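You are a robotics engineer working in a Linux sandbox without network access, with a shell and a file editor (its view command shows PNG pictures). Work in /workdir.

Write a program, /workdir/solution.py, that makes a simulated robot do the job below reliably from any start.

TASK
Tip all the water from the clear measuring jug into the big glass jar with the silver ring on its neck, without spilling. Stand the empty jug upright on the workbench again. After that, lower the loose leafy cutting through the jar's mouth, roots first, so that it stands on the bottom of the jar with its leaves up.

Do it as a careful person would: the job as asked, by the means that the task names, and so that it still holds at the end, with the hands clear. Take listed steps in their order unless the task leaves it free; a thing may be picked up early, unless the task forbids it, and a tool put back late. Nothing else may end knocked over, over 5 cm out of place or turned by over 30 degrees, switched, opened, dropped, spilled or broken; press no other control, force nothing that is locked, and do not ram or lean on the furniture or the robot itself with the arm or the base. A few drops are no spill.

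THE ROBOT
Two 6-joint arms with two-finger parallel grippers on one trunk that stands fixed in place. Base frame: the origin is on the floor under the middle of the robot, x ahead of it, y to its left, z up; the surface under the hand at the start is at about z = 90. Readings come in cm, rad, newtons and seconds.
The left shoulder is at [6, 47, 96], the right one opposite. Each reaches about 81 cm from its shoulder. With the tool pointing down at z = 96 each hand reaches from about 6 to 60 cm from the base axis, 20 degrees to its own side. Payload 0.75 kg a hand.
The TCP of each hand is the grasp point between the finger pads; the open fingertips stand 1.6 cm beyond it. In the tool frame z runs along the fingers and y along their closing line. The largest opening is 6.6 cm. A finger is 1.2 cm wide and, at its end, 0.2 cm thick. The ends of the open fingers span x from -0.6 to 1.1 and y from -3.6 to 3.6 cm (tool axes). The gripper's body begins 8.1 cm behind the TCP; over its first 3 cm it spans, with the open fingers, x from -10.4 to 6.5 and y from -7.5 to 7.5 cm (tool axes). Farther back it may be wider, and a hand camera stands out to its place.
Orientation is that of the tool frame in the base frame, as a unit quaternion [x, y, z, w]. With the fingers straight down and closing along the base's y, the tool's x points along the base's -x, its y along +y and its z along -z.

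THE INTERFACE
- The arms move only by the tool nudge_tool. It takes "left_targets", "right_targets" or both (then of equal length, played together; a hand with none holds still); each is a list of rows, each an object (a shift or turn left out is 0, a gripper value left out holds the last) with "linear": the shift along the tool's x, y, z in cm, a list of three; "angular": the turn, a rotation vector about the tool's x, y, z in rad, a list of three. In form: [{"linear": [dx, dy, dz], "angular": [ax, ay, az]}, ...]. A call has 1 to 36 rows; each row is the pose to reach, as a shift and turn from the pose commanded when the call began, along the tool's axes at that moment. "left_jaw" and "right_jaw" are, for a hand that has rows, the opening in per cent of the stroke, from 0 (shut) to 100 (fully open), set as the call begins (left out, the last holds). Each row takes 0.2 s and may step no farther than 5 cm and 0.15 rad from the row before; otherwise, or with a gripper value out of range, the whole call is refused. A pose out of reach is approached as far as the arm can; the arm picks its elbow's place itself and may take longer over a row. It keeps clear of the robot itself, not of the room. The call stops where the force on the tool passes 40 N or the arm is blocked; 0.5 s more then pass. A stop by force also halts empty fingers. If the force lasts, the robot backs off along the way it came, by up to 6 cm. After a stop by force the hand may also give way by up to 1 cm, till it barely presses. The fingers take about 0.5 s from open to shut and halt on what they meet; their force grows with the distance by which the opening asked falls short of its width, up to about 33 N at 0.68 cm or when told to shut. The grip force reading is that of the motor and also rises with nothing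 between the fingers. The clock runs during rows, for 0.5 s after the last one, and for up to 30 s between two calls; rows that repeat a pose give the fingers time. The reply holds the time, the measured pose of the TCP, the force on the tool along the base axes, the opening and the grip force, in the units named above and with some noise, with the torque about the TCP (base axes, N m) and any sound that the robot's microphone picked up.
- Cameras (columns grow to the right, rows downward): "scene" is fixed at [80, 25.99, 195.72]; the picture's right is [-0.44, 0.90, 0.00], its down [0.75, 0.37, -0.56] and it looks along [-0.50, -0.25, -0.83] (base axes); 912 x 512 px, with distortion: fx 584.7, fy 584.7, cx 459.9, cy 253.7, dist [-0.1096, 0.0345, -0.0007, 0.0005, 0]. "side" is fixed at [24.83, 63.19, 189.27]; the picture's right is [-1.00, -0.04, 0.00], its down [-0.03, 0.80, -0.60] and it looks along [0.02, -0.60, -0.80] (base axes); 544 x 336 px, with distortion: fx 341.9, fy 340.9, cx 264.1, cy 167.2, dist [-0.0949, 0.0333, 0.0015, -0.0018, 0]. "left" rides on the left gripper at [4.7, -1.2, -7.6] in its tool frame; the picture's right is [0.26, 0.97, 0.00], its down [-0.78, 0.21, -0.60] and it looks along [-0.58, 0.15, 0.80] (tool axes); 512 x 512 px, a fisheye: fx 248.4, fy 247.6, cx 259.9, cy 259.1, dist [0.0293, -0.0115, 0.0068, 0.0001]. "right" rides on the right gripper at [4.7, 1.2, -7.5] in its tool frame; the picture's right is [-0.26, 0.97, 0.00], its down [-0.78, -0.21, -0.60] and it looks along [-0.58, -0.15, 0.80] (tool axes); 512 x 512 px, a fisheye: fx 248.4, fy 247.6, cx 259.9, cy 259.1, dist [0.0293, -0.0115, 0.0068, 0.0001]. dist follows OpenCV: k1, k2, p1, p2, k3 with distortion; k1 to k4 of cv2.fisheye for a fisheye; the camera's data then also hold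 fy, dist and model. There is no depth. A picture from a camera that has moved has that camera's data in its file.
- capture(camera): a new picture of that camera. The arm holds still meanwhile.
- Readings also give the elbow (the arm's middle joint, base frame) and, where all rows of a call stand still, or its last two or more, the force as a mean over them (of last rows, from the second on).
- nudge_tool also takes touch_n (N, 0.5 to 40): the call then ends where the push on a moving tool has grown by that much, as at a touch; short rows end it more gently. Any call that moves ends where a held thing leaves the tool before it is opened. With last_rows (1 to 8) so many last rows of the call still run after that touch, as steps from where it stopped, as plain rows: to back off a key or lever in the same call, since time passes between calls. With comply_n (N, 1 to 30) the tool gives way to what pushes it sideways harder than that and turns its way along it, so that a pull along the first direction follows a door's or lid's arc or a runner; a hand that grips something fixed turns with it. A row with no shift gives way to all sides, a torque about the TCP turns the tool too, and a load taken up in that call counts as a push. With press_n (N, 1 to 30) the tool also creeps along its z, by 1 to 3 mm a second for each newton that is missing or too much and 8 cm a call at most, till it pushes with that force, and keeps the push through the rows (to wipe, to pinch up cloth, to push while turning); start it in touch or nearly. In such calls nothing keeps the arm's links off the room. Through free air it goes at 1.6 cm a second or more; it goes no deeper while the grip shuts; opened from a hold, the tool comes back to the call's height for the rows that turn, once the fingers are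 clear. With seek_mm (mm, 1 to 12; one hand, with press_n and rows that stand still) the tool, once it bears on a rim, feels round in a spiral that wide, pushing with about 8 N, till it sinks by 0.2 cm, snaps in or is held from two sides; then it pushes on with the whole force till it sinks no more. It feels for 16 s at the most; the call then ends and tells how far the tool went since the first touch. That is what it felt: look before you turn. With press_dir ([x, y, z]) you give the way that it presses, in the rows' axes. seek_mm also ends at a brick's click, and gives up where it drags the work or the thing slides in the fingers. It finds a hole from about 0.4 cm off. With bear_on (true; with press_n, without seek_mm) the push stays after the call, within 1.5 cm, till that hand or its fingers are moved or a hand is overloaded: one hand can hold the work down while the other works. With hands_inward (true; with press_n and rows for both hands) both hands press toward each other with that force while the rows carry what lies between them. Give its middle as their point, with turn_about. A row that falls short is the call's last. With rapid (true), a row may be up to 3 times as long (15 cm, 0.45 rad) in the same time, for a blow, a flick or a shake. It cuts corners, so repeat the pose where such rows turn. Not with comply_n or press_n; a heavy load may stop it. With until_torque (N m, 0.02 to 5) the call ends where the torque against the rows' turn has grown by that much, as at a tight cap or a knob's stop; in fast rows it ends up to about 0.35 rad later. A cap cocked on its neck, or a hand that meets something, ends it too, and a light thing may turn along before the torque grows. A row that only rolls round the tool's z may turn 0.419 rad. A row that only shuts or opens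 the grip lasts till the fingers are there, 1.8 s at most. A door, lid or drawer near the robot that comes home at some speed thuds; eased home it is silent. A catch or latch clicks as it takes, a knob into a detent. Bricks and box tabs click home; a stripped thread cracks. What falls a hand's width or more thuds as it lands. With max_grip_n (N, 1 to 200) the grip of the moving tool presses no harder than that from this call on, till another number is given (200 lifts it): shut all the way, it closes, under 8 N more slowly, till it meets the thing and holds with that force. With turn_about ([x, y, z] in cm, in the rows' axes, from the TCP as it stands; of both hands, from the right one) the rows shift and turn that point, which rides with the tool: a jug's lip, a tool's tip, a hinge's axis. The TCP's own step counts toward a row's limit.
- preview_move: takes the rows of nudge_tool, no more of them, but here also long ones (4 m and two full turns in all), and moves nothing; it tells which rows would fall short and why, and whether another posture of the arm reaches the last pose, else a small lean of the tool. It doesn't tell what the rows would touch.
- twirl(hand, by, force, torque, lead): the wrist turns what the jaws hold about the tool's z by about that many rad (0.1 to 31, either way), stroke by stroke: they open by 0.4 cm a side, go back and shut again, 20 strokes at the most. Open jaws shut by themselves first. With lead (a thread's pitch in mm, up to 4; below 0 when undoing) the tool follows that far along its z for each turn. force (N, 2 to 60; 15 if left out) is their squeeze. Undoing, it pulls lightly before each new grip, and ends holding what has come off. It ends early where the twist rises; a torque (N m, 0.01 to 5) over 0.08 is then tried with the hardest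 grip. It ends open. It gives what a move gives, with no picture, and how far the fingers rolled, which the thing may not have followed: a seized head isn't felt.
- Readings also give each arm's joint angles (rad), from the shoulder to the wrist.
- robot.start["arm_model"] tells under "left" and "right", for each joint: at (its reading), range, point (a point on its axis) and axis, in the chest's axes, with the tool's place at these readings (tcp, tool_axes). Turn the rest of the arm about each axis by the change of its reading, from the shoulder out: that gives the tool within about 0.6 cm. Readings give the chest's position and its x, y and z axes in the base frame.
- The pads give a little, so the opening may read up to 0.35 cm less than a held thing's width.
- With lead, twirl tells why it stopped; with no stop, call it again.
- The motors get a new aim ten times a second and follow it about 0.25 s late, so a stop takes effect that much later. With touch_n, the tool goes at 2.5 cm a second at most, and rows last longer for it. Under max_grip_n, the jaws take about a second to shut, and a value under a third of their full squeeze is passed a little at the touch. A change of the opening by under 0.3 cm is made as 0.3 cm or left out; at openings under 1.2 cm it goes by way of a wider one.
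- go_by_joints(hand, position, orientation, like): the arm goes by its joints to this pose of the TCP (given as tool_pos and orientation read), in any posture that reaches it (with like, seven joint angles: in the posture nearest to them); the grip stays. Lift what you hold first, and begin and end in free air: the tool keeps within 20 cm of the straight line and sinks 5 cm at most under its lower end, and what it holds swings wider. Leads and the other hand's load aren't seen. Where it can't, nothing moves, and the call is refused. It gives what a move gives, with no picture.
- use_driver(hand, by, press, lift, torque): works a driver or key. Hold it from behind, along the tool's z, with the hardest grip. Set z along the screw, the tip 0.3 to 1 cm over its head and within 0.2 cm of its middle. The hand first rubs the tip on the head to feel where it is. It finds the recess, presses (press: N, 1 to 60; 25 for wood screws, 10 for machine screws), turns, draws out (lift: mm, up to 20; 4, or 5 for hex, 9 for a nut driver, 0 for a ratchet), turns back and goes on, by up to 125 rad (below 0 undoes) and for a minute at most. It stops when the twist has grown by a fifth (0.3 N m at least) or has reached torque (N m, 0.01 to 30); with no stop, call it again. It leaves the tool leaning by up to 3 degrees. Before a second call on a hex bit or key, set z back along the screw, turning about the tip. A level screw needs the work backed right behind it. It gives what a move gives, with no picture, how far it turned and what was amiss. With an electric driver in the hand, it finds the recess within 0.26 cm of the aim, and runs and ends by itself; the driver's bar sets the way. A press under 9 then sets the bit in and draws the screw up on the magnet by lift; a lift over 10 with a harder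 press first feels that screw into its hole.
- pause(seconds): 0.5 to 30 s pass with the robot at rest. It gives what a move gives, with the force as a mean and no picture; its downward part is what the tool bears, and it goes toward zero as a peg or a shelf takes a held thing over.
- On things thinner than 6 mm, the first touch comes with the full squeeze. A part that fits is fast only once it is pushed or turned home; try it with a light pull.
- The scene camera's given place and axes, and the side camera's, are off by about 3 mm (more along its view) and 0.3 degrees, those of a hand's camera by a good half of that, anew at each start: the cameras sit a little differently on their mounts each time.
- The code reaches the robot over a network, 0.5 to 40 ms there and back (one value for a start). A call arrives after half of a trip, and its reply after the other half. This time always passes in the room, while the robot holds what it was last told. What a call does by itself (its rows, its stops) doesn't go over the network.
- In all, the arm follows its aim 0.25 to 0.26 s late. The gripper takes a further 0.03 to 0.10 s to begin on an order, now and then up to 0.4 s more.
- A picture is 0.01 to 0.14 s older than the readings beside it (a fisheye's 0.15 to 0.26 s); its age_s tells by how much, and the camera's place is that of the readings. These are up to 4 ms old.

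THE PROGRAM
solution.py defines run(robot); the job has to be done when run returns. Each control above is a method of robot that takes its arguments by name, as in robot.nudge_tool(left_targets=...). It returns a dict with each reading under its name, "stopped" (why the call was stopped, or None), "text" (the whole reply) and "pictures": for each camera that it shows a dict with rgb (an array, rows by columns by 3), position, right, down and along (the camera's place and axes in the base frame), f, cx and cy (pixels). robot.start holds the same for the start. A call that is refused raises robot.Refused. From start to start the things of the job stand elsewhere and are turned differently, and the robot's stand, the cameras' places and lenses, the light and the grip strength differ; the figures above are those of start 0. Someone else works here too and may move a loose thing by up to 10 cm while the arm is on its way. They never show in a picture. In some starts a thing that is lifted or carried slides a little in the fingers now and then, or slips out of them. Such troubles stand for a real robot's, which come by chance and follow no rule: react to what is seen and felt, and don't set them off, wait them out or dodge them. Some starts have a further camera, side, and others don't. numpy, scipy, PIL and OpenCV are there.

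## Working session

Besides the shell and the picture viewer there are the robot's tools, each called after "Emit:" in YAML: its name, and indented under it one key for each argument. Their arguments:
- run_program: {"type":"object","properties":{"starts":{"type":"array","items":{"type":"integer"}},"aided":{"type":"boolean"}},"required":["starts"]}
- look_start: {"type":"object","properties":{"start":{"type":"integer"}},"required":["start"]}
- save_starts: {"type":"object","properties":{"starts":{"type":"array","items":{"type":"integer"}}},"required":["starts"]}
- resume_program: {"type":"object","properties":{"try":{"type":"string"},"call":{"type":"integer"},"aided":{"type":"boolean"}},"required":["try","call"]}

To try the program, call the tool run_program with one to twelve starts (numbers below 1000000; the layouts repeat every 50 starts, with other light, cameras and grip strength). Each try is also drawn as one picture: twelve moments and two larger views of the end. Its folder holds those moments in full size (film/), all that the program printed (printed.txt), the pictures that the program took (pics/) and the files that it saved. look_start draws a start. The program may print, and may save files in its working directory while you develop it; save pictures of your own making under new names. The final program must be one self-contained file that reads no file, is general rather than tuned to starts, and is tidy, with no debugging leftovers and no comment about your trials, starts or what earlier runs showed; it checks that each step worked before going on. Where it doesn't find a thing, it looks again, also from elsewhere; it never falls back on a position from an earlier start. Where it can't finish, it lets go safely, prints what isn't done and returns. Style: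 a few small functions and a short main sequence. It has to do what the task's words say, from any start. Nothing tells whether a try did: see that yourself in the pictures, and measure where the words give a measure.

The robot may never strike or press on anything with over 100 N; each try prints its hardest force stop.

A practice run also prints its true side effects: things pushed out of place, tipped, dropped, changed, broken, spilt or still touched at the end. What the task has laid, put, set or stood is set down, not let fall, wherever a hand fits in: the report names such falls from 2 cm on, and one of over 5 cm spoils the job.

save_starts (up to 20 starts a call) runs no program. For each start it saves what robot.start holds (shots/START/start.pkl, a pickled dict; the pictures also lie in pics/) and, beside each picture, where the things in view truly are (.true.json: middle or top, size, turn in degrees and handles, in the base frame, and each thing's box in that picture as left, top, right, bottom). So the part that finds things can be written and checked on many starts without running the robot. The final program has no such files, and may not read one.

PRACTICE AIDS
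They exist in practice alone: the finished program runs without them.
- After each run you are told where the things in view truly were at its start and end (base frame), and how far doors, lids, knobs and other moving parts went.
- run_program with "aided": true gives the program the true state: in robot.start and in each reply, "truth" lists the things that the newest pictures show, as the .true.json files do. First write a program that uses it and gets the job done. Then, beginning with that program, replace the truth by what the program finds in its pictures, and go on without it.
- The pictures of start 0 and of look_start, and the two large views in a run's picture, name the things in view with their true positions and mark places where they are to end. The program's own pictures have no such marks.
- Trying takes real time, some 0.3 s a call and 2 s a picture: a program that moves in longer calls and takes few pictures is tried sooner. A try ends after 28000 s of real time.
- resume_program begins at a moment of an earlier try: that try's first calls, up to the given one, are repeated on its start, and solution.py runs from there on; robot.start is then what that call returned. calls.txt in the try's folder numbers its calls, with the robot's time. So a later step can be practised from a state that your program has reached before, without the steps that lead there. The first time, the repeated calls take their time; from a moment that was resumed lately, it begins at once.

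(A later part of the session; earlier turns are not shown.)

Emit:
run_program:
  starts: [330,331,333,335,336,337,338,339,311,317]

```text
start 330: the program ran to its end; ended at 321 s after 239 calls; force stops 0; side effects: none; picture: runs/051_start330/film.png
truly, at the start (base frame, cm): measuring jug middle [41.0, 30.8, 97.2], turned 177.0 degrees; big mason jar middle [35.5, 9.5, 98.7], turned -44.0 degrees; workbench top top [58.5, -18.0, 90.0], turned -90.0 degrees; pothos cutting middle [36.3, -22.7, 103.9], turned -105.0 degrees; mason jar top [35.5, 9.5, 90.4], turned -44.0 degrees; bottle opener middle [35.5, 60.4, 90.6], turned -146.0 degrees; key ring middle [38.7, 62.5, 90.3], turned to -0.5 degrees (shut -5.0, open 150.0); pliers middle [51.4, -44.1, 90.8], turned -90.0 degrees; case clip middle [47.8, 62.1, 91.3], turned to -0.0 degrees (shut 0.0, open 90.0); 4 mm heat-shrink tube middle [50.8, 57.6, 90.7], turned -90.0 degrees; 4 mm heat-shrink tube middle [51.0, 58.1, 90.7], turned -90.0 degrees; 4 mm heat-shrink tube middle [51.1, 58.5, 90.7], turned -90.0 degrees; 4 mm heat-shrink tube middle [51.0, 58.9, 90.7], turned -90.0 degrees; 4 mm heat-shrink tube middle [51.1, 59.3, 90.7], turned -90.0 degrees; 4 mm heat-shrink tube middle [51.0, 59.7, 90.7], turned -90.0 degrees; 4 mm heat-shrink tube middle [50.9, 60.1, 90.7], turned -89.0 degrees
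truly, at the end (base frame, cm): measuring jug middle [41.1, 30.5, 97.2], turned 178.0 degrees; big mason jar middle [35.5, 9.5, 98.7], turned -44.0 degrees; workbench top top [58.5, -18.0, 90.0], turned -90.0 degrees; pothos cutting middle [33.3, 14.3, 104.4], turned -91.0 degrees; mason jar top [35.5, 9.5, 90.4], turned -44.0 degrees; jar ring middle [35.5, 9.5, 106.6], turned -44.0 degrees; bottle opener middle [35.5, 60.4, 90.6], turned -146.0 degrees; pliers middle [51.4, -44.1, 90.8], turned -90.0 degrees; second drone motor middle [51.7, -26.2, 91.9], turned to -0.0 degrees (shut 0.0, open 360.0)
truly, parts that move: key ring turns from -5 (shut) to 150 (open) degrees: -0.5 at the start, -0.5 to -0.5 on the way, -0.5 at the end; case clip turns from 0 (shut) to 90 (open) degrees: -0 at the start, -0 to -0 on the way, -0 at the end; second drone motor turns from 0 (shut) to 360 (open) degrees: -0 at the start, -0 to -0 on the way, -0 at the end; kitchen scale tare button slides from 0 (shut) to 2 (open) mm: -0 at the start, -0 to -0 on the way, -0 at the end; second drone motor turns from 0 (shut) to 360 (open) degrees: -0 at the start, -0 to -0 on the way, -0 at the end; second drone motor turns from 0 (shut) to 360 (open) degrees: -0 at the start, -0 to -0 on the way, -0 at the end; second drone motor turns from 0 (shut) to 360 (open) degrees: -0 at the start, -0 to -0 on the way, -0 at the end; second drone motor turns from 0 (shut) to 360 (open) degrees: -0 at the start, -0 to -0 on the way, -0 at the end

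start 331: the program ran to its end; ended at 338 s after 253 calls; force stops 0; side effects: none; picture: runs/051_start331/film.png
truly, at the start (base frame, cm): measuring jug middle [44.1, 24.9, 97.2], turned 115.0 degrees; big mason jar middle [47.4, 2.1, 98.7], turned 94.0 degrees; workbench top top [63.5, -23.0, 90.0], turned -90.0 degrees; pothos cutting middle [43.1, -40.3, 103.9], turned 69.0 degrees; mason jar top [47.4, 2.1, 90.4], turned 94.0 degrees; bottle opener middle [40.5, 55.4, 90.6], turned -146.0 degrees; case clip middle [52.8, 57.1, 91.3], turned to -0.0 degrees (shut 0.0, open 90.0); pliers middle [56.4, -49.1, 90.8], turned -90.0 degrees; second drone motor middle [56.7, -31.2, 91.9], turned to -0.0 degrees (shut 0.0, open 360.0); 9 mm heat-shrink tube middle [61.2, 52.9, 90.6], turned -90.0 degrees; 9 mm heat-shrink tube middle [61.1, 53.9, 90.6], turned -90.0 degrees; 9 mm heat-shrink tube middle [61.1, 54.9, 90.6], turned -90.0 degrees; 9 mm heat-shrink tube middle [61.2, 55.9, 90.6], turned -90.0 degrees; 9 mm heat-shrink tube middle [61.2, 56.9, 90.6], turned -90.0 degrees; 9 mm heat-shrink tube middle [61.2, 57.9, 90.6], turned -90.0 degrees; 9 mm heat-shrink tube middle [61.1, 59.6, 90.6], turned -90.0 degrees
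truly, at the end (base frame, cm): measuring jug middle [44.9, 24.3, 97.2], turned 116.0 degrees; big mason jar middle [47.4, 2.1, 98.7], turned 94.0 degrees; workbench top top [63.5, -23.0, 90.0], turned -90.0 degrees; pothos cutting middle [52.3, 1.5, 104.3], turned 153.0 degrees; mason jar top [47.4, 2.1, 90.4], turned 94.0 degrees; bottle opener middle [40.5, 55.4, 90.6], turned -146.0 degrees
truly, parts that move: case clip turns from 0 (shut) to 90 (open) degrees: -0 at the start, -0 to -0 on the way, -0 at the end; second drone motor turns from 0 (shut) to 360 (open) degrees: -0 at the start, -0 to -0 on the way, -0 at the end; key ring turns from -5 (shut) to 150 (open) degrees: -0.5 at the start, -0.5 to -0.5 on the way, -0.5 at the end; kitchen scale tare button slides from 0 (shut) to 2 (open) mm: -0 at the start, -0 to -0 on the way, -0 at the end; second drone motor turns from 0 (shut) to 360 (open) degrees: -0 at the start, -0 to -0 on the way, -0 at the end; second drone motor turns from 0 (shut) to 360 (open) degrees: -0 at the start, -0 to -0 on the way, -0 at the end; second drone motor turns from 0 (shut) to 360 (open) degrees: -0 at the start, -0 to -0 on the way, -0 at the end; second drone motor turns from 0 (shut) to 360 (open) degrees: -0 at the start, -0 to -0 on the way, -0 at the end

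start 333: the program ran to its end; ended at 327 s after 236 calls; force stops 0; side effects: none; picture: runs/051_start333/film.png
truly, at the start (base frame, cm): measuring jug middle [39.6, 32.8, 97.2], turned -97.0 degrees; big mason jar middle [27.8, 7.3, 98.7], turned -120.0 degrees; workbench top top [58.5, -18.0, 90.0], turned -90.0 degrees; pothos cutting middle [27.5, -17.8, 103.9], turned -94.0 degrees; mason jar top [27.8, 7.3, 90.4], turned -120.0 degrees; bottle opener middle [35.5, 60.4, 90.6], turned -146.0 degrees; key ring middle [38.7, 62.5, 90.3], turned to -0.5 degrees (shut -5.0, open 150.0); pliers middle [51.4, -44.1, 90.8], turned -90.0 degrees; case clip middle [47.8, 62.1, 91.3], turned to -0.0 degrees (shut 0.0, open 90.0); kitchen scale tare button middle [53.9, 31.5, 91.9], slid to -0.0 (shut 0.0, open 0.2); sponge middle [58.0, -53.5, 91.6]; 9 mm heat-shrink tube middle [56.2, 57.9, 90.6], turned -90.0 degrees; 9 mm heat-shrink tube middle [56.1, 58.9, 90.6], turned -90.0 degrees; second drone motor middle [51.7, -26.2, 91.9], turned to -0.0 degrees (shut 0.0, open 360.0); 9 mm heat-shrink tube middle [56.1, 59.9, 90.6], turned -90.0 degrees; 9 mm heat-shrink tube middle [56.2, 60.9, 90.6], turned -90.0 degrees
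truly, at the end (base frame, cm): measuring jug middle [39.5, 32.9, 97.2], turned -96.0 degrees; big mason jar middle [27.8, 7.3, 98.7], turned -120.0 degrees; workbench top top [58.5, -18.0, 90.0], turned -90.0 degrees; pothos cutting middle [26.3, 12.2, 104.3], turned -102.0 degrees; mason jar top [27.8, 7.3, 90.4], turned -120.0 degrees; jar ring middle [27.8, 7.3, 106.6], turned -120.0 degrees; pliers middle [51.4, -44.1, 90.8], turned -90.0 degrees; second drone motor middle [51.7, -26.2, 91.9], turned to -0.0 degrees (shut 0.0, open 360.0)
truly, parts that move: key ring turns from -5 (shut) to 150 (open) degrees: -0.5 at the start, -0.5 to -0.5 on the way, -0.5 at the end; case clip turns from 0 (shut) to 90 (open) degrees: -0 at the start, -0 to -0 on the way, -0 at the end; kitchen scale tare button slides from 0 (shut) to 2 (open) mm: -0 at the start, -0 to -0 on the way, -0 at the end; second drone motor turns from 0 (shut) to 360 (open) degrees: -0 at the start, -0 to -0 on the way, -0 at the end; second drone motor turns from 0 (shut) to 360 (open) degrees: -0 at the start, -0 to -0 on the way, -0 at the end; second drone motor turns from 0 (shut) to 360 (open) degrees: -0 at the start, -0 to -0 on the way, -0 at the end

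start 335: the program ran to its end; ended at 351 s after 270 calls; force stops 0; side effects: none; picture: runs/051_start335/film.png
truly, at the start (base frame, cm): measuring jug middle [44.1, 30.9, 97.2], turned -171.0 degrees; big mason jar middle [32.0, -2.0, 98.7], turned -180.0 degrees; workbench top top [63.5, -23.0, 90.0], turned -90.0 degrees; pothos cutting middle [36.7, -23.6, 103.9], turned 41.0 degrees; mason jar top [32.0, -2.0, 90.4], turned -180.0 degrees; bottle opener middle [40.5, 55.4, 90.6], turned -146.0 degrees; case clip middle [52.8, 57.1, 91.3], turned to -0.0 degrees (shut 0.0, open 90.0); pliers middle [56.4, -49.1, 90.8], turned -90.0 degrees; 4 mm heat-shrink tube middle [55.8, 52.6, 90.7], turned -90.0 degrees; 4 mm heat-shrink tube middle [56.0, 53.1, 90.7], turned -90.0 degrees; 4 mm heat-shrink tube middle [56.0, 52.4, 90.4], turned -90.0 degrees; 4 mm heat-shrink tube middle [56.1, 53.5, 90.7], turned -90.0 degrees; 4 mm heat-shrink tube middle [56.0, 53.9, 90.7], turned -90.0 degrees; 4 mm heat-shrink tube middle [56.1, 54.3, 90.7], turned -90.0 degrees; 4 mm heat-shrink tube middle [56.0, 54.7, 90.7], turned -90.0 degrees; 4 mm heat-shrink tube middle [55.9, 55.1, 90.7], turned -89.0 degrees
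truly, at the end (base frame, cm): measuring jug middle [44.5, 30.8, 97.2], turned -170.0 degrees; big mason jar middle [32.0, -2.0, 98.7], turned -180.0 degrees; workbench top top [63.5, -23.0, 90.0], turned -90.0 degrees; pothos cutting middle [33.9, -6.7, 104.3], turned 91.0 degrees; mason jar top [32.0, -2.0, 90.4], turned -180.0 degrees; jar ring middle [32.0, -2.0, 106.6], turned -180.0 degrees
truly, parts that move: case clip turns from 0 (shut) to 90 (open) degrees: -0 at the start, -0 to -0 on the way, -0 at the end; second drone motor turns from 0 (shut) to 360 (open) degrees: -0 at the start, -0 to -0 on the way, -0 at the end; kitchen scale tare button slides from 0 (shut) to 2 (open) mm: -0 at the start, -0 to -0 on the way, -0 at the end; key ring turns from -5 (shut) to 150 (open) degrees: -0.5 at the start, -0.5 to -0.5 on the way, -0.5 at the end; second drone motor turns from 0 (shut) to 360 (open) degrees: -0 at the start, -0 to -0 on the way, -0 at the end; second drone motor turns from 0 (shut) to 360 (open) degrees: -0 at the start, -0 to -0 on the way, -0 at the end

start 336: the program ran to its end; ended at 330 s after 250 calls; force stops 0; side effects: none; picture: runs/051_start336/film.png
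truly, at the start (base frame, cm): measuring jug middle [37.7, 31.9, 97.2], turned 83.0 degrees; big mason jar middle [38.1, 3.2, 98.7], turned 111.0 degrees; workbench top top [58.5, -18.0, 90.0], turned -90.0 degrees; pothos cutting middle [35.7, -19.2, 103.9], turned -138.0 degrees; mason jar top [38.1, 3.2, 90.4], turned 111.0 degrees; bottle opener middle [35.5, 60.4, 90.6], turned -146.0 degrees; pliers middle [51.4, -44.1, 90.8], turned -90.0 degrees; case clip middle [47.8, 62.1, 91.3], turned to -0.0 degrees (shut 0.0, open 90.0); kitchen scale tare button middle [53.9, 31.5, 91.9], slid to -0.0 (shut 0.0, open 0.2); sponge middle [58.0, -53.5, 91.6]; 9 mm heat-shrink tube middle [56.2, 57.9, 90.6], turned -90.0 degrees; 9 mm heat-shrink tube middle [56.1, 58.9, 90.6], turned -90.0 degrees; second drone motor middle [51.7, -26.2, 91.9], turned to -0.0 degrees (shut 0.0, open 360.0); 9 mm heat-shrink tube middle [56.1, 59.9, 90.6], turned -90.0 degrees; 9 mm heat-shrink tube middle [56.2, 60.9, 90.6], turned -90.0 degrees; 9 mm heat-shrink tube middle [56.2, 61.9, 90.6], turned -90.0 degrees
truly, at the end (base frame, cm): measuring jug middle [37.6, 31.4, 97.2], turned 84.0 degrees; big mason jar middle [38.1, 3.2, 98.7], turned 111.0 degrees; workbench top top [58.5, -18.0, 90.0], turned -90.0 degrees; pothos cutting middle [39.3, 7.7, 104.3], turned -128.0 degrees; jar ring middle [38.1, 3.2, 106.6], turned 111.0 degrees; bottle opener middle [35.5, 60.4, 90.6], turned -146.0 degrees; pliers middle [51.4, -44.1, 90.8], turned -90.0 degrees; second drone motor middle [51.7, -26.2, 91.9], turned to -0.0 degrees (shut 0.0, open 360.0)
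truly, parts that move: case clip turns from 0 (shut) to 90 (open) degrees: -0 at the start, -0 to -0 on the way, -0 at the end; kitchen scale tare button slides from 0 (shut) to 2 (open) mm: -0 at the start, -0 to -0 on the way, -0 at the end; second drone motor turns from 0 (shut) to 360 (open) degrees: -0 at the start, -0 to -0 on the way, -0 at the end; key ring turns from -5 (shut) to 150 (open) degrees: -0.5 at the start, -0.5 to -0.5 on the way, -0.5 at the end; second drone motor turns from 0 (shut) to 360 (open) degrees: -0 at the start, -0 to -0 on the way, -0 at the end; second drone motor turns from 0 (shut) to 360 (open) degrees: -0 at the start, -0 to -0 on the way, -0 at the end; second drone motor turns from 0 (shut) to 360 (open) degrees: -0 at the start, -0 to -0 on the way, -0 at the end

start 337: the program ran to its end; ended at 346 s after 243 calls; force stops 0; side effects: none; picture: runs/051_start337/film.png
truly, at the start (base frame, cm): measuring jug middle [37.1, 44.4, 97.2], turned 179.0 degrees; big mason jar middle [28.3, 11.8, 98.7], turned 80.0 degrees; workbench top top [58.5, -13.0, 90.0], turned -90.0 degrees; pothos cutting middle [32.6, -15.5, 103.9], turned -118.0 degrees; mason jar top [28.3, 11.8, 90.4], turned 80.0 degrees; 4 mm heat-shrink tube middle [50.8, 62.6, 90.7], turned -90.0 degrees; bottle opener middle [35.5, 65.4, 90.6], turned -146.0 degrees; 4 mm heat-shrink tube middle [51.0, 63.1, 90.7], turned -90.0 degrees; 4 mm heat-shrink tube middle [51.1, 63.5, 90.7], turned -90.0 degrees; 4 mm heat-shrink tube middle [51.0, 63.9, 90.7], turned -90.0 degrees; 4 mm heat-shrink tube middle [51.1, 64.3, 90.7], turned -90.0 degrees; case clip middle [47.8, 67.1, 91.3], turned to -0.0 degrees (shut 0.0, open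 90.0); key ring middle [38.7, 67.5, 90.3], turned to -0.5 degrees (shut -5.0, open 150.0); 4 mm heat-shrink tube middle [51.0, 64.7, 90.7], turned -90.0 degrees; 9 mm heat-shrink tube middle [53.5, 31.7, 90.4], turned -85.0 degrees; 4 mm heat-shrink tube middle [50.9, 65.1, 90.7], turned -89.0 degrees
truly, at the end (base frame, cm): measuring jug middle [37.2, 44.7, 97.2], turned 178.0 degrees; big mason jar middle [28.3, 11.8, 98.7], turned 80.0 degrees; workbench top top [58.5, -13.0, 90.0], turned -90.0 degrees; pothos cutting middle [28.0, 17.0, 104.3], turned -103.0 degrees; jar ring middle [28.3, 11.8, 106.6], turned 80.0 degrees; pliers middle [51.4, -39.1, 90.8], turned -90.0 degrees; kitchen scale tare button middle [53.9, 36.5, 91.9], slid to -0.0 (shut 0.0, open 0.2)
truly, parts that move: case clip turns from 0 (shut) to 90 (open) degrees: -0 at the start, -0 to -0 on the way, -0 at the end; key ring turns from -5 (shut) to 150 (open) degrees: -0.5 at the start, -0.5 to -0.5 on the way, -0.5 at the end; second drone motor turns from 0 (shut) to 360 (open) degrees: -0 at the start, -0 to -0 on the way, -0 at the end; kitchen scale tare button slides from 0 (shut) to 2 (open) mm: -0 at the start, -0 to -0 on the way, -0 at the end; second drone motor turns from 0 (shut) to 360 (open) degrees: -0 at the start, -0 to -0 on the way, -0 at the end; second drone motor turns from 0 (shut) to 360 (open) degrees: -0 at the start, -0 to -0 on the way, -0 at the end; second drone motor turns from 0 (shut) to 360 (open) degrees: -0 at the start, -0 to -0 on the way, -0 at the end

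start 338: the program ran to its end; ended at 329 s after 239 calls; force stops 0; side effects: none; picture: runs/051_start338/film.png
truly, at the start (base frame, cm): measuring jug middle [35.1, 23.2, 97.2], turned 113.0 degrees; big mason jar middle [46.8, -4.7, 98.7], turned -93.0 degrees; workbench top top [63.5, -13.0, 90.0], turned -90.0 degrees; pothos cutting middle [35.6, -21.3, 103.9], turned -103.0 degrees; mason jar top [46.8, -4.7, 90.4], turned -93.0 degrees; bottle opener middle [40.5, 65.4, 90.6], turned -146.0 degrees; key ring middle [43.7, 67.5, 90.3], turned to -0.5 degrees (shut -5.0, open 150.0); pliers middle [56.4, -39.1, 90.8], turned -90.0 degrees; kitchen scale tare button middle [58.9, 36.5, 91.9], slid to -0.0 (shut 0.0, open 0.2); case clip middle [52.8, 67.1, 91.3], turned to -0.0 degrees (shut 0.0, open 90.0); sponge middle [63.0, -48.5, 91.6]; 9 mm heat-shrink tube middle [58.5, 31.7, 90.4], turned -85.0 degrees; 9 mm heat-shrink tube middle [59.7, 30.0, 90.4], turned -93.0 degrees; 9 mm heat-shrink tube middle [61.1, 63.9, 90.6], turned -90.0 degrees; 9 mm heat-shrink tube middle [61.1, 64.9, 90.6], turned -90.0 degrees; second drone motor middle [56.7, -21.2, 91.9], turned to -0.0 degrees (shut 0.0, open 360.0)
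truly, at the end (base frame, cm): measuring jug middle [35.3, 23.1, 97.2], turned 114.0 degrees; big mason jar middle [46.8, -4.7, 98.7], turned -93.0 degrees; workbench top top [63.5, -13.0, 90.0], turned -90.0 degrees; pothos cutting middle [46.4, 0.4, 104.3], turned -112.0 degrees; mason jar top [46.8, -4.7, 90.4], turned -93.0 degrees; jar ring middle [46.8, -4.7, 106.6], turned -93.0 degrees
truly, parts that move: key ring turns from -5 (shut) to 150 (open) degrees: -0.5 at the start, -0.5 to -0.5 on the way, -0.5 at the end; kitchen scale tare button slides from 0 (shut) to 2 (open) mm: -0 at the start, -0 to -0 on the way, -0 at the end; case clip turns from 0 (shut) to 90 (open) degrees: -0 at the start, -0 to -0 on the way, -0 at the end; second drone motor turns from 0 (shut) to 360 (open) degrees: -0 at the start, -0 to -0 on the way, -0 at the end; second drone motor turns from 0 (shut) to 360 (open) degrees: -0 at the start, -0 to -0 on the way, -0 at the end; second drone motor turns from 0 (shut) to 360 (open) degrees: -0 at the start, -0 to -0 on the way, -0 at the end; second drone motor turns from 0 (shut) to 360 (open) degrees: -0 at the start, -0 to -0 on the way, -0 at the end; second drone motor turns from 0 (shut) to 360 (open) degrees: -0 at the start, -0 to -0 on the way, -0 at the end

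start 339: the program ran to its end; ended at 320 s after 236 calls; force stops 0; side effects: none; picture: runs/051_start339/film.png
truly, at the start (base frame, cm): measuring jug middle [39.6, 33.1, 97.2], turned 103.0 degrees; big mason jar middle [35.0, -4.6, 98.7], turned 107.0 degrees; workbench top top [58.5, -23.0, 90.0], turned -90.0 degrees; pothos cutting middle [32.8, -27.4, 103.9], turned -147.0 degrees; mason jar top [35.0, -4.6, 90.4], turned 107.0 degrees; bottle opener middle [35.5, 55.4, 90.6], turned -146.0 degrees; key ring middle [38.7, 57.5, 90.3], turned to -0.5 degrees (shut -5.0, open 150.0); case clip middle [47.8, 57.1, 91.3], turned to -0.0 degrees (shut 0.0, open 90.0); pliers middle [51.4, -49.1, 90.8], turned -90.0 degrees; second drone motor middle [51.7, -31.2, 91.9], turned to -0.0 degrees (shut 0.0, open 360.0); 9 mm heat-shrink tube middle [56.2, 52.9, 90.6], turned -90.0 degrees; 9 mm heat-shrink tube middle [56.1, 53.9, 90.6], turned -90.0 degrees; 9 mm heat-shrink tube middle [56.1, 54.9, 90.6], turned -90.0 degrees; 9 mm heat-shrink tube middle [56.2, 55.9, 90.6], turned -90.0 degrees; 9 mm heat-shrink tube middle [56.2, 56.9, 90.6], turned -90.0 degrees; 9 mm heat-shrink tube middle [56.2, 57.9, 90.6], turned -90.0 degrees
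truly, at the end (base frame, cm): measuring jug middle [39.7, 33.8, 97.2], turned 103.0 degrees; big mason jar middle [35.0, -4.6, 98.7], turned 107.0 degrees; workbench top top [58.5, -23.0, 90.0], turned -90.0 degrees; pothos cutting middle [39.8, -2.5, 104.3], turned -178.0 degrees; mason jar top [35.0, -4.6, 90.4], turned 107.0 degrees; jar ring middle [35.0, -4.6, 106.6], turned 107.0 degrees; bottle opener middle [35.5, 55.4, 90.6], turned -146.0 degrees; second drone motor middle [51.7, -31.2, 91.9], turned to -0.0 degrees (shut 0.0, open 360.0); pliers middle [51.4, -49.1, 90.8], turned -90.0 degrees
truly, parts that move: key ring turns from -5 (shut) to 150 (open) degrees: -0.5 at the start, -0.5 to -0.5 on the way, -0.5 at the end; case clip turns from 0 (shut) to 90 (open) degrees: -0 at the start, -0 to -0 on the way, -0 at the end; second drone motor turns from 0 (shut) to 360 (open) degrees: -0 at the start, -0 to -0 on the way, -0 at the end; kitchen scale tare button slides from 0 (shut) to 2 (open) mm: -0 at the start, -0 to -0 on the way, -0 at the end; second drone motor turns from 0 (shut) to 360 (open) degrees: -0 at the start, -0 to -0 on the way, -0 at the end; second drone motor turns from 0 (shut) to 360 (open) degrees: -0 at the start, -0 to -0 on the way, -0 at the end

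start 311: the program ran to its end; ended at 365 s after 270 calls; force stops 0; side effects: none; picture: runs/051_start311/film.png
truly, at the start (base frame, cm): measuring jug middle [34.3, 34.5, 97.2], turned -55.0 degrees; big mason jar middle [34.8, 3.4, 98.7], turned 56.0 degrees; workbench top top [58.5, -18.0, 90.0], turned -90.0 degrees; pothos cutting middle [29.4, -13.2, 103.9], turned -23.0 degrees; mason jar top [34.8, 3.4, 90.4], turned 56.0 degrees; bottle opener middle [35.5, 60.4, 90.6], turned -146.0 degrees; pliers middle [51.4, -44.1, 90.8], turned -90.0 degrees; case clip middle [47.8, 62.1, 91.3], turned to -0.0 degrees (shut 0.0, open 90.0); kitchen scale tare button middle [53.9, 31.5, 91.9], slid to -0.0 (shut 0.0, open 0.2); sponge middle [58.0, -53.5, 91.6]; 9 mm heat-shrink tube middle [56.2, 57.9, 90.6], turned -90.0 degrees; second drone motor middle [51.7, -26.2, 91.9], turned to -0.0 degrees (shut 0.0, open 360.0); 9 mm heat-shrink tube middle [56.1, 58.9, 90.6], turned -90.0 degrees; 9 mm heat-shrink tube middle [56.1, 59.9, 90.6], turned -90.0 degrees; 9 mm heat-shrink tube middle [56.2, 60.9, 90.6], turned -90.0 degrees; 9 mm heat-shrink tube middle [56.2, 61.9, 90.6], turned -90.0 degrees
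truly, at the end (base frame, cm): measuring jug middle [34.5, 34.3, 97.2], turned -51.0 degrees; big mason jar middle [34.8, 3.4, 98.7], turned 56.0 degrees; workbench top top [58.5, -18.0, 90.0], turned -90.0 degrees; pothos cutting middle [33.0, 8.0, 104.3], turned -91.0 degrees; jar ring middle [34.8, 3.4, 106.6], turned 57.0 degrees; bottle opener middle [35.5, 60.4, 90.6], turned -146.0 degrees; pliers middle [51.4, -44.1, 90.8], turned -90.0 degrees; second drone motor middle [51.7, -26.2, 91.9], turned to -0.0 degrees (shut 0.0, open 360.0)
truly, parts that move: case clip turns from 0 (shut) to 90 (open) degrees: -0 at the start, -0 to -0 on the way, -0 at the end; kitchen scale tare button slides from 0 (shut) to 2 (open) mm: -0 at the start, -0 to -0 on the way, -0 at the end; second drone motor turns from 0 (shut) to 360 (open) degrees: -0 at the start, -0 to -0 on the way, -0 at the end; second drone motor turns from 0 (shut) to 360 (open) degrees: -0 at the start, -0 to -0 on the way, -0 at the end; second drone motor turns from 0 (shut) to 360 (open) degrees: -0 at the start, -0 to -0 on the way, -0 at the end; second drone motor turns from 0 (shut) to 360 (open) degrees: -0 at the start, -0 to -0 on the way, -0 at the end; second drone motor turns from 0 (shut) to 360 (open) degrees: -0 at the start, -0 to -0 on the way, -0 at the end

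start 317: the program ran to its end; ended at 345 s after 247 calls; force stops 0; side effects: none; picture: runs/051_start317/film.png
truly, at the start (base frame, cm): measuring jug middle [33.7, 32.4, 97.2], turned -63.0 degrees; big mason jar middle [32.3, 4.6, 98.7], turned 45.0 degrees; workbench top top [58.5, -23.0, 90.0], turned -90.0 degrees; pothos cutting middle [32.7, -36.8, 103.9], turned 105.0 degrees; mason jar top [32.3, 4.6, 90.4], turned 45.0 degrees; bottle opener middle [35.5, 55.4, 90.6], turned -146.0 degrees; key ring middle [38.7, 57.5, 90.3], turned to -0.5 degrees (shut -5.0, open 150.0); case clip middle [47.8, 57.1, 91.3], turned to -0.0 degrees (shut 0.0, open 90.0); pliers middle [51.4, -49.1, 90.8], turned -90.0 degrees; 4 mm heat-shrink tube middle [50.8, 52.6, 90.7], turned -90.0 degrees; 4 mm heat-shrink tube middle [51.0, 53.1, 90.7], turned -90.0 degrees; 4 mm heat-shrink tube middle [51.1, 53.5, 90.7], turned -90.0 degrees; 4 mm heat-shrink tube middle [51.0, 53.9, 90.7], turned -90.0 degrees; 4 mm heat-shrink tube middle [51.1, 54.3, 90.7], turned -90.0 degrees; 4 mm heat-shrink tube middle [51.0, 54.7, 90.7], turned -90.0 degrees; 4 mm heat-shrink tube middle [50.9, 55.1, 90.7], turned -89.0 degrees
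truly, at the end (base frame, cm): measuring jug middle [33.8, 32.4, 97.2], turned -63.0 degrees; big mason jar middle [32.3, 4.6, 98.7], turned 45.0 degrees; workbench top top [58.5, -23.0, 90.0], turned -90.0 degrees; pothos cutting middle [35.6, 8.5, 104.3], turned -156.0 degrees; mason jar top [32.3, 4.6, 90.4], turned 45.0 degrees; jar ring middle [32.3, 4.6, 106.6], turned 45.0 degrees; bottle opener middle [35.5, 55.4, 90.6], turned -146.0 degrees; key ring middle [38.7, 57.5, 90.3], turned to -0.5 degrees (shut -5.0, open 150.0); second drone motor middle [51.7, -31.2, 91.9], turned to -0.0 degrees (shut 0.0, open 360.0)
truly, parts that move: key ring turns from -5 (shut) to 150 (open) degrees: -0.5 at the start, -0.5 to -0.5 on the way, -0.5 at the end; case clip turns from 0 (shut) to 90 (open) degrees: -0 at the start, -0 to -0 on the way, -0 at the end; second drone motor turns from 0 (shut) to 360 (open) degrees: -0 at the start, -0 to -0 on the way, -0 at the end; kitchen scale tare button slides from 0 (shut) to 2 (open) mm: -0 at the start, -0 to -0 on the way, -0 at the end; second drone motor turns from 0 (shut) to 360 (open) degrees: -0 at the start, -0 to -0 on the way, -0 at the end; second drone motor turns from 0 (shut) to 360 (open) degrees: -0 at the start, -0 to -0 on the way, -0 at the end
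```

```bash
cd /workdir; python dev/verify.py 051 "{330:((41,30.8),(35.5,9.5)),331:((44.1,24.9),(47.4,2.1)),333:((39.6,32.8),(27.8,7.3)),335:((44.1,30.9),(32,-2)),336:((37.7,31.9),(38.1,3.2))}" pics/v1.png; python dev/verify.py 051 "{337:((37.1,44.4),(28.3,11.8)),338:((35.1,23.2),(46.8,-4.7)),339:((39.6,33.1),(35,-4.6)),311:((34.3,34.5),(34.8,3.4)),317:((33.7,32.4),(32.3,4.6))}" pics/v2.png; python -c "
from PIL import Image
a,b=Image.open('pics/v1.png'),Image.open('pics/v2.png'); o=Image.new('RGB',(3000,1500)); o.paste(a,(0,0)); o.paste(b,(1500,0)); o.resize((2000,1000),Image.LANCZOS).save('pics/a.png')"
for d in runs/049_* runs/051_*; do echo -n "${d##*start}:$(awk '/^[0-9]/{k=substr($4,1,1); if(k=="c")next; printf "%s",k}' $d/calls.txt | sed -E 's/.*ppn/ppn/' | grep -o 'pnnnpnnnpnnp' | wc -l) "; done; cmp solution.py final_v3.py && echo same
```

```text
301:1 304:1 306:5 309:1 314:1 319:1 320:1 323:1 328:1 332:1 344:1 349:1 311:2 317:1 330:1 331:1 333:1 335:2 336:1 337:1 338:1 339:1 same
```

View /workdir/pics/a.png

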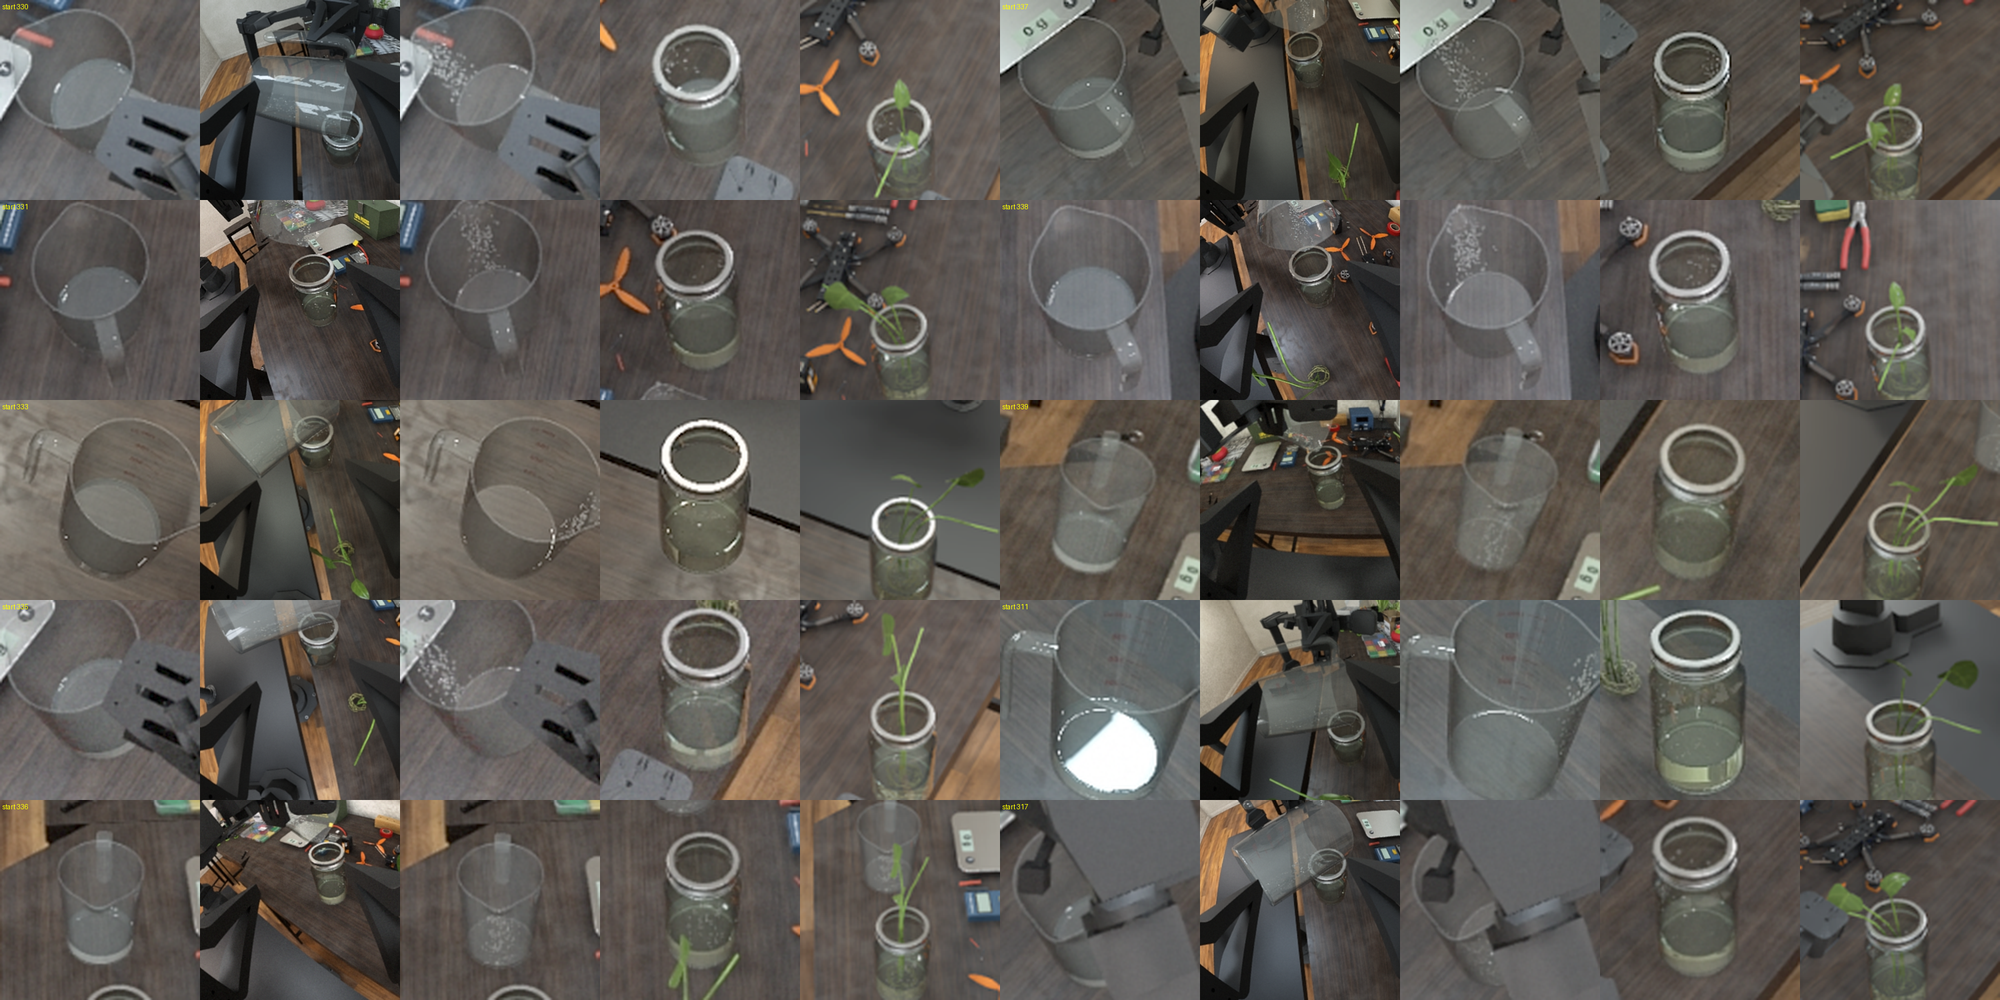

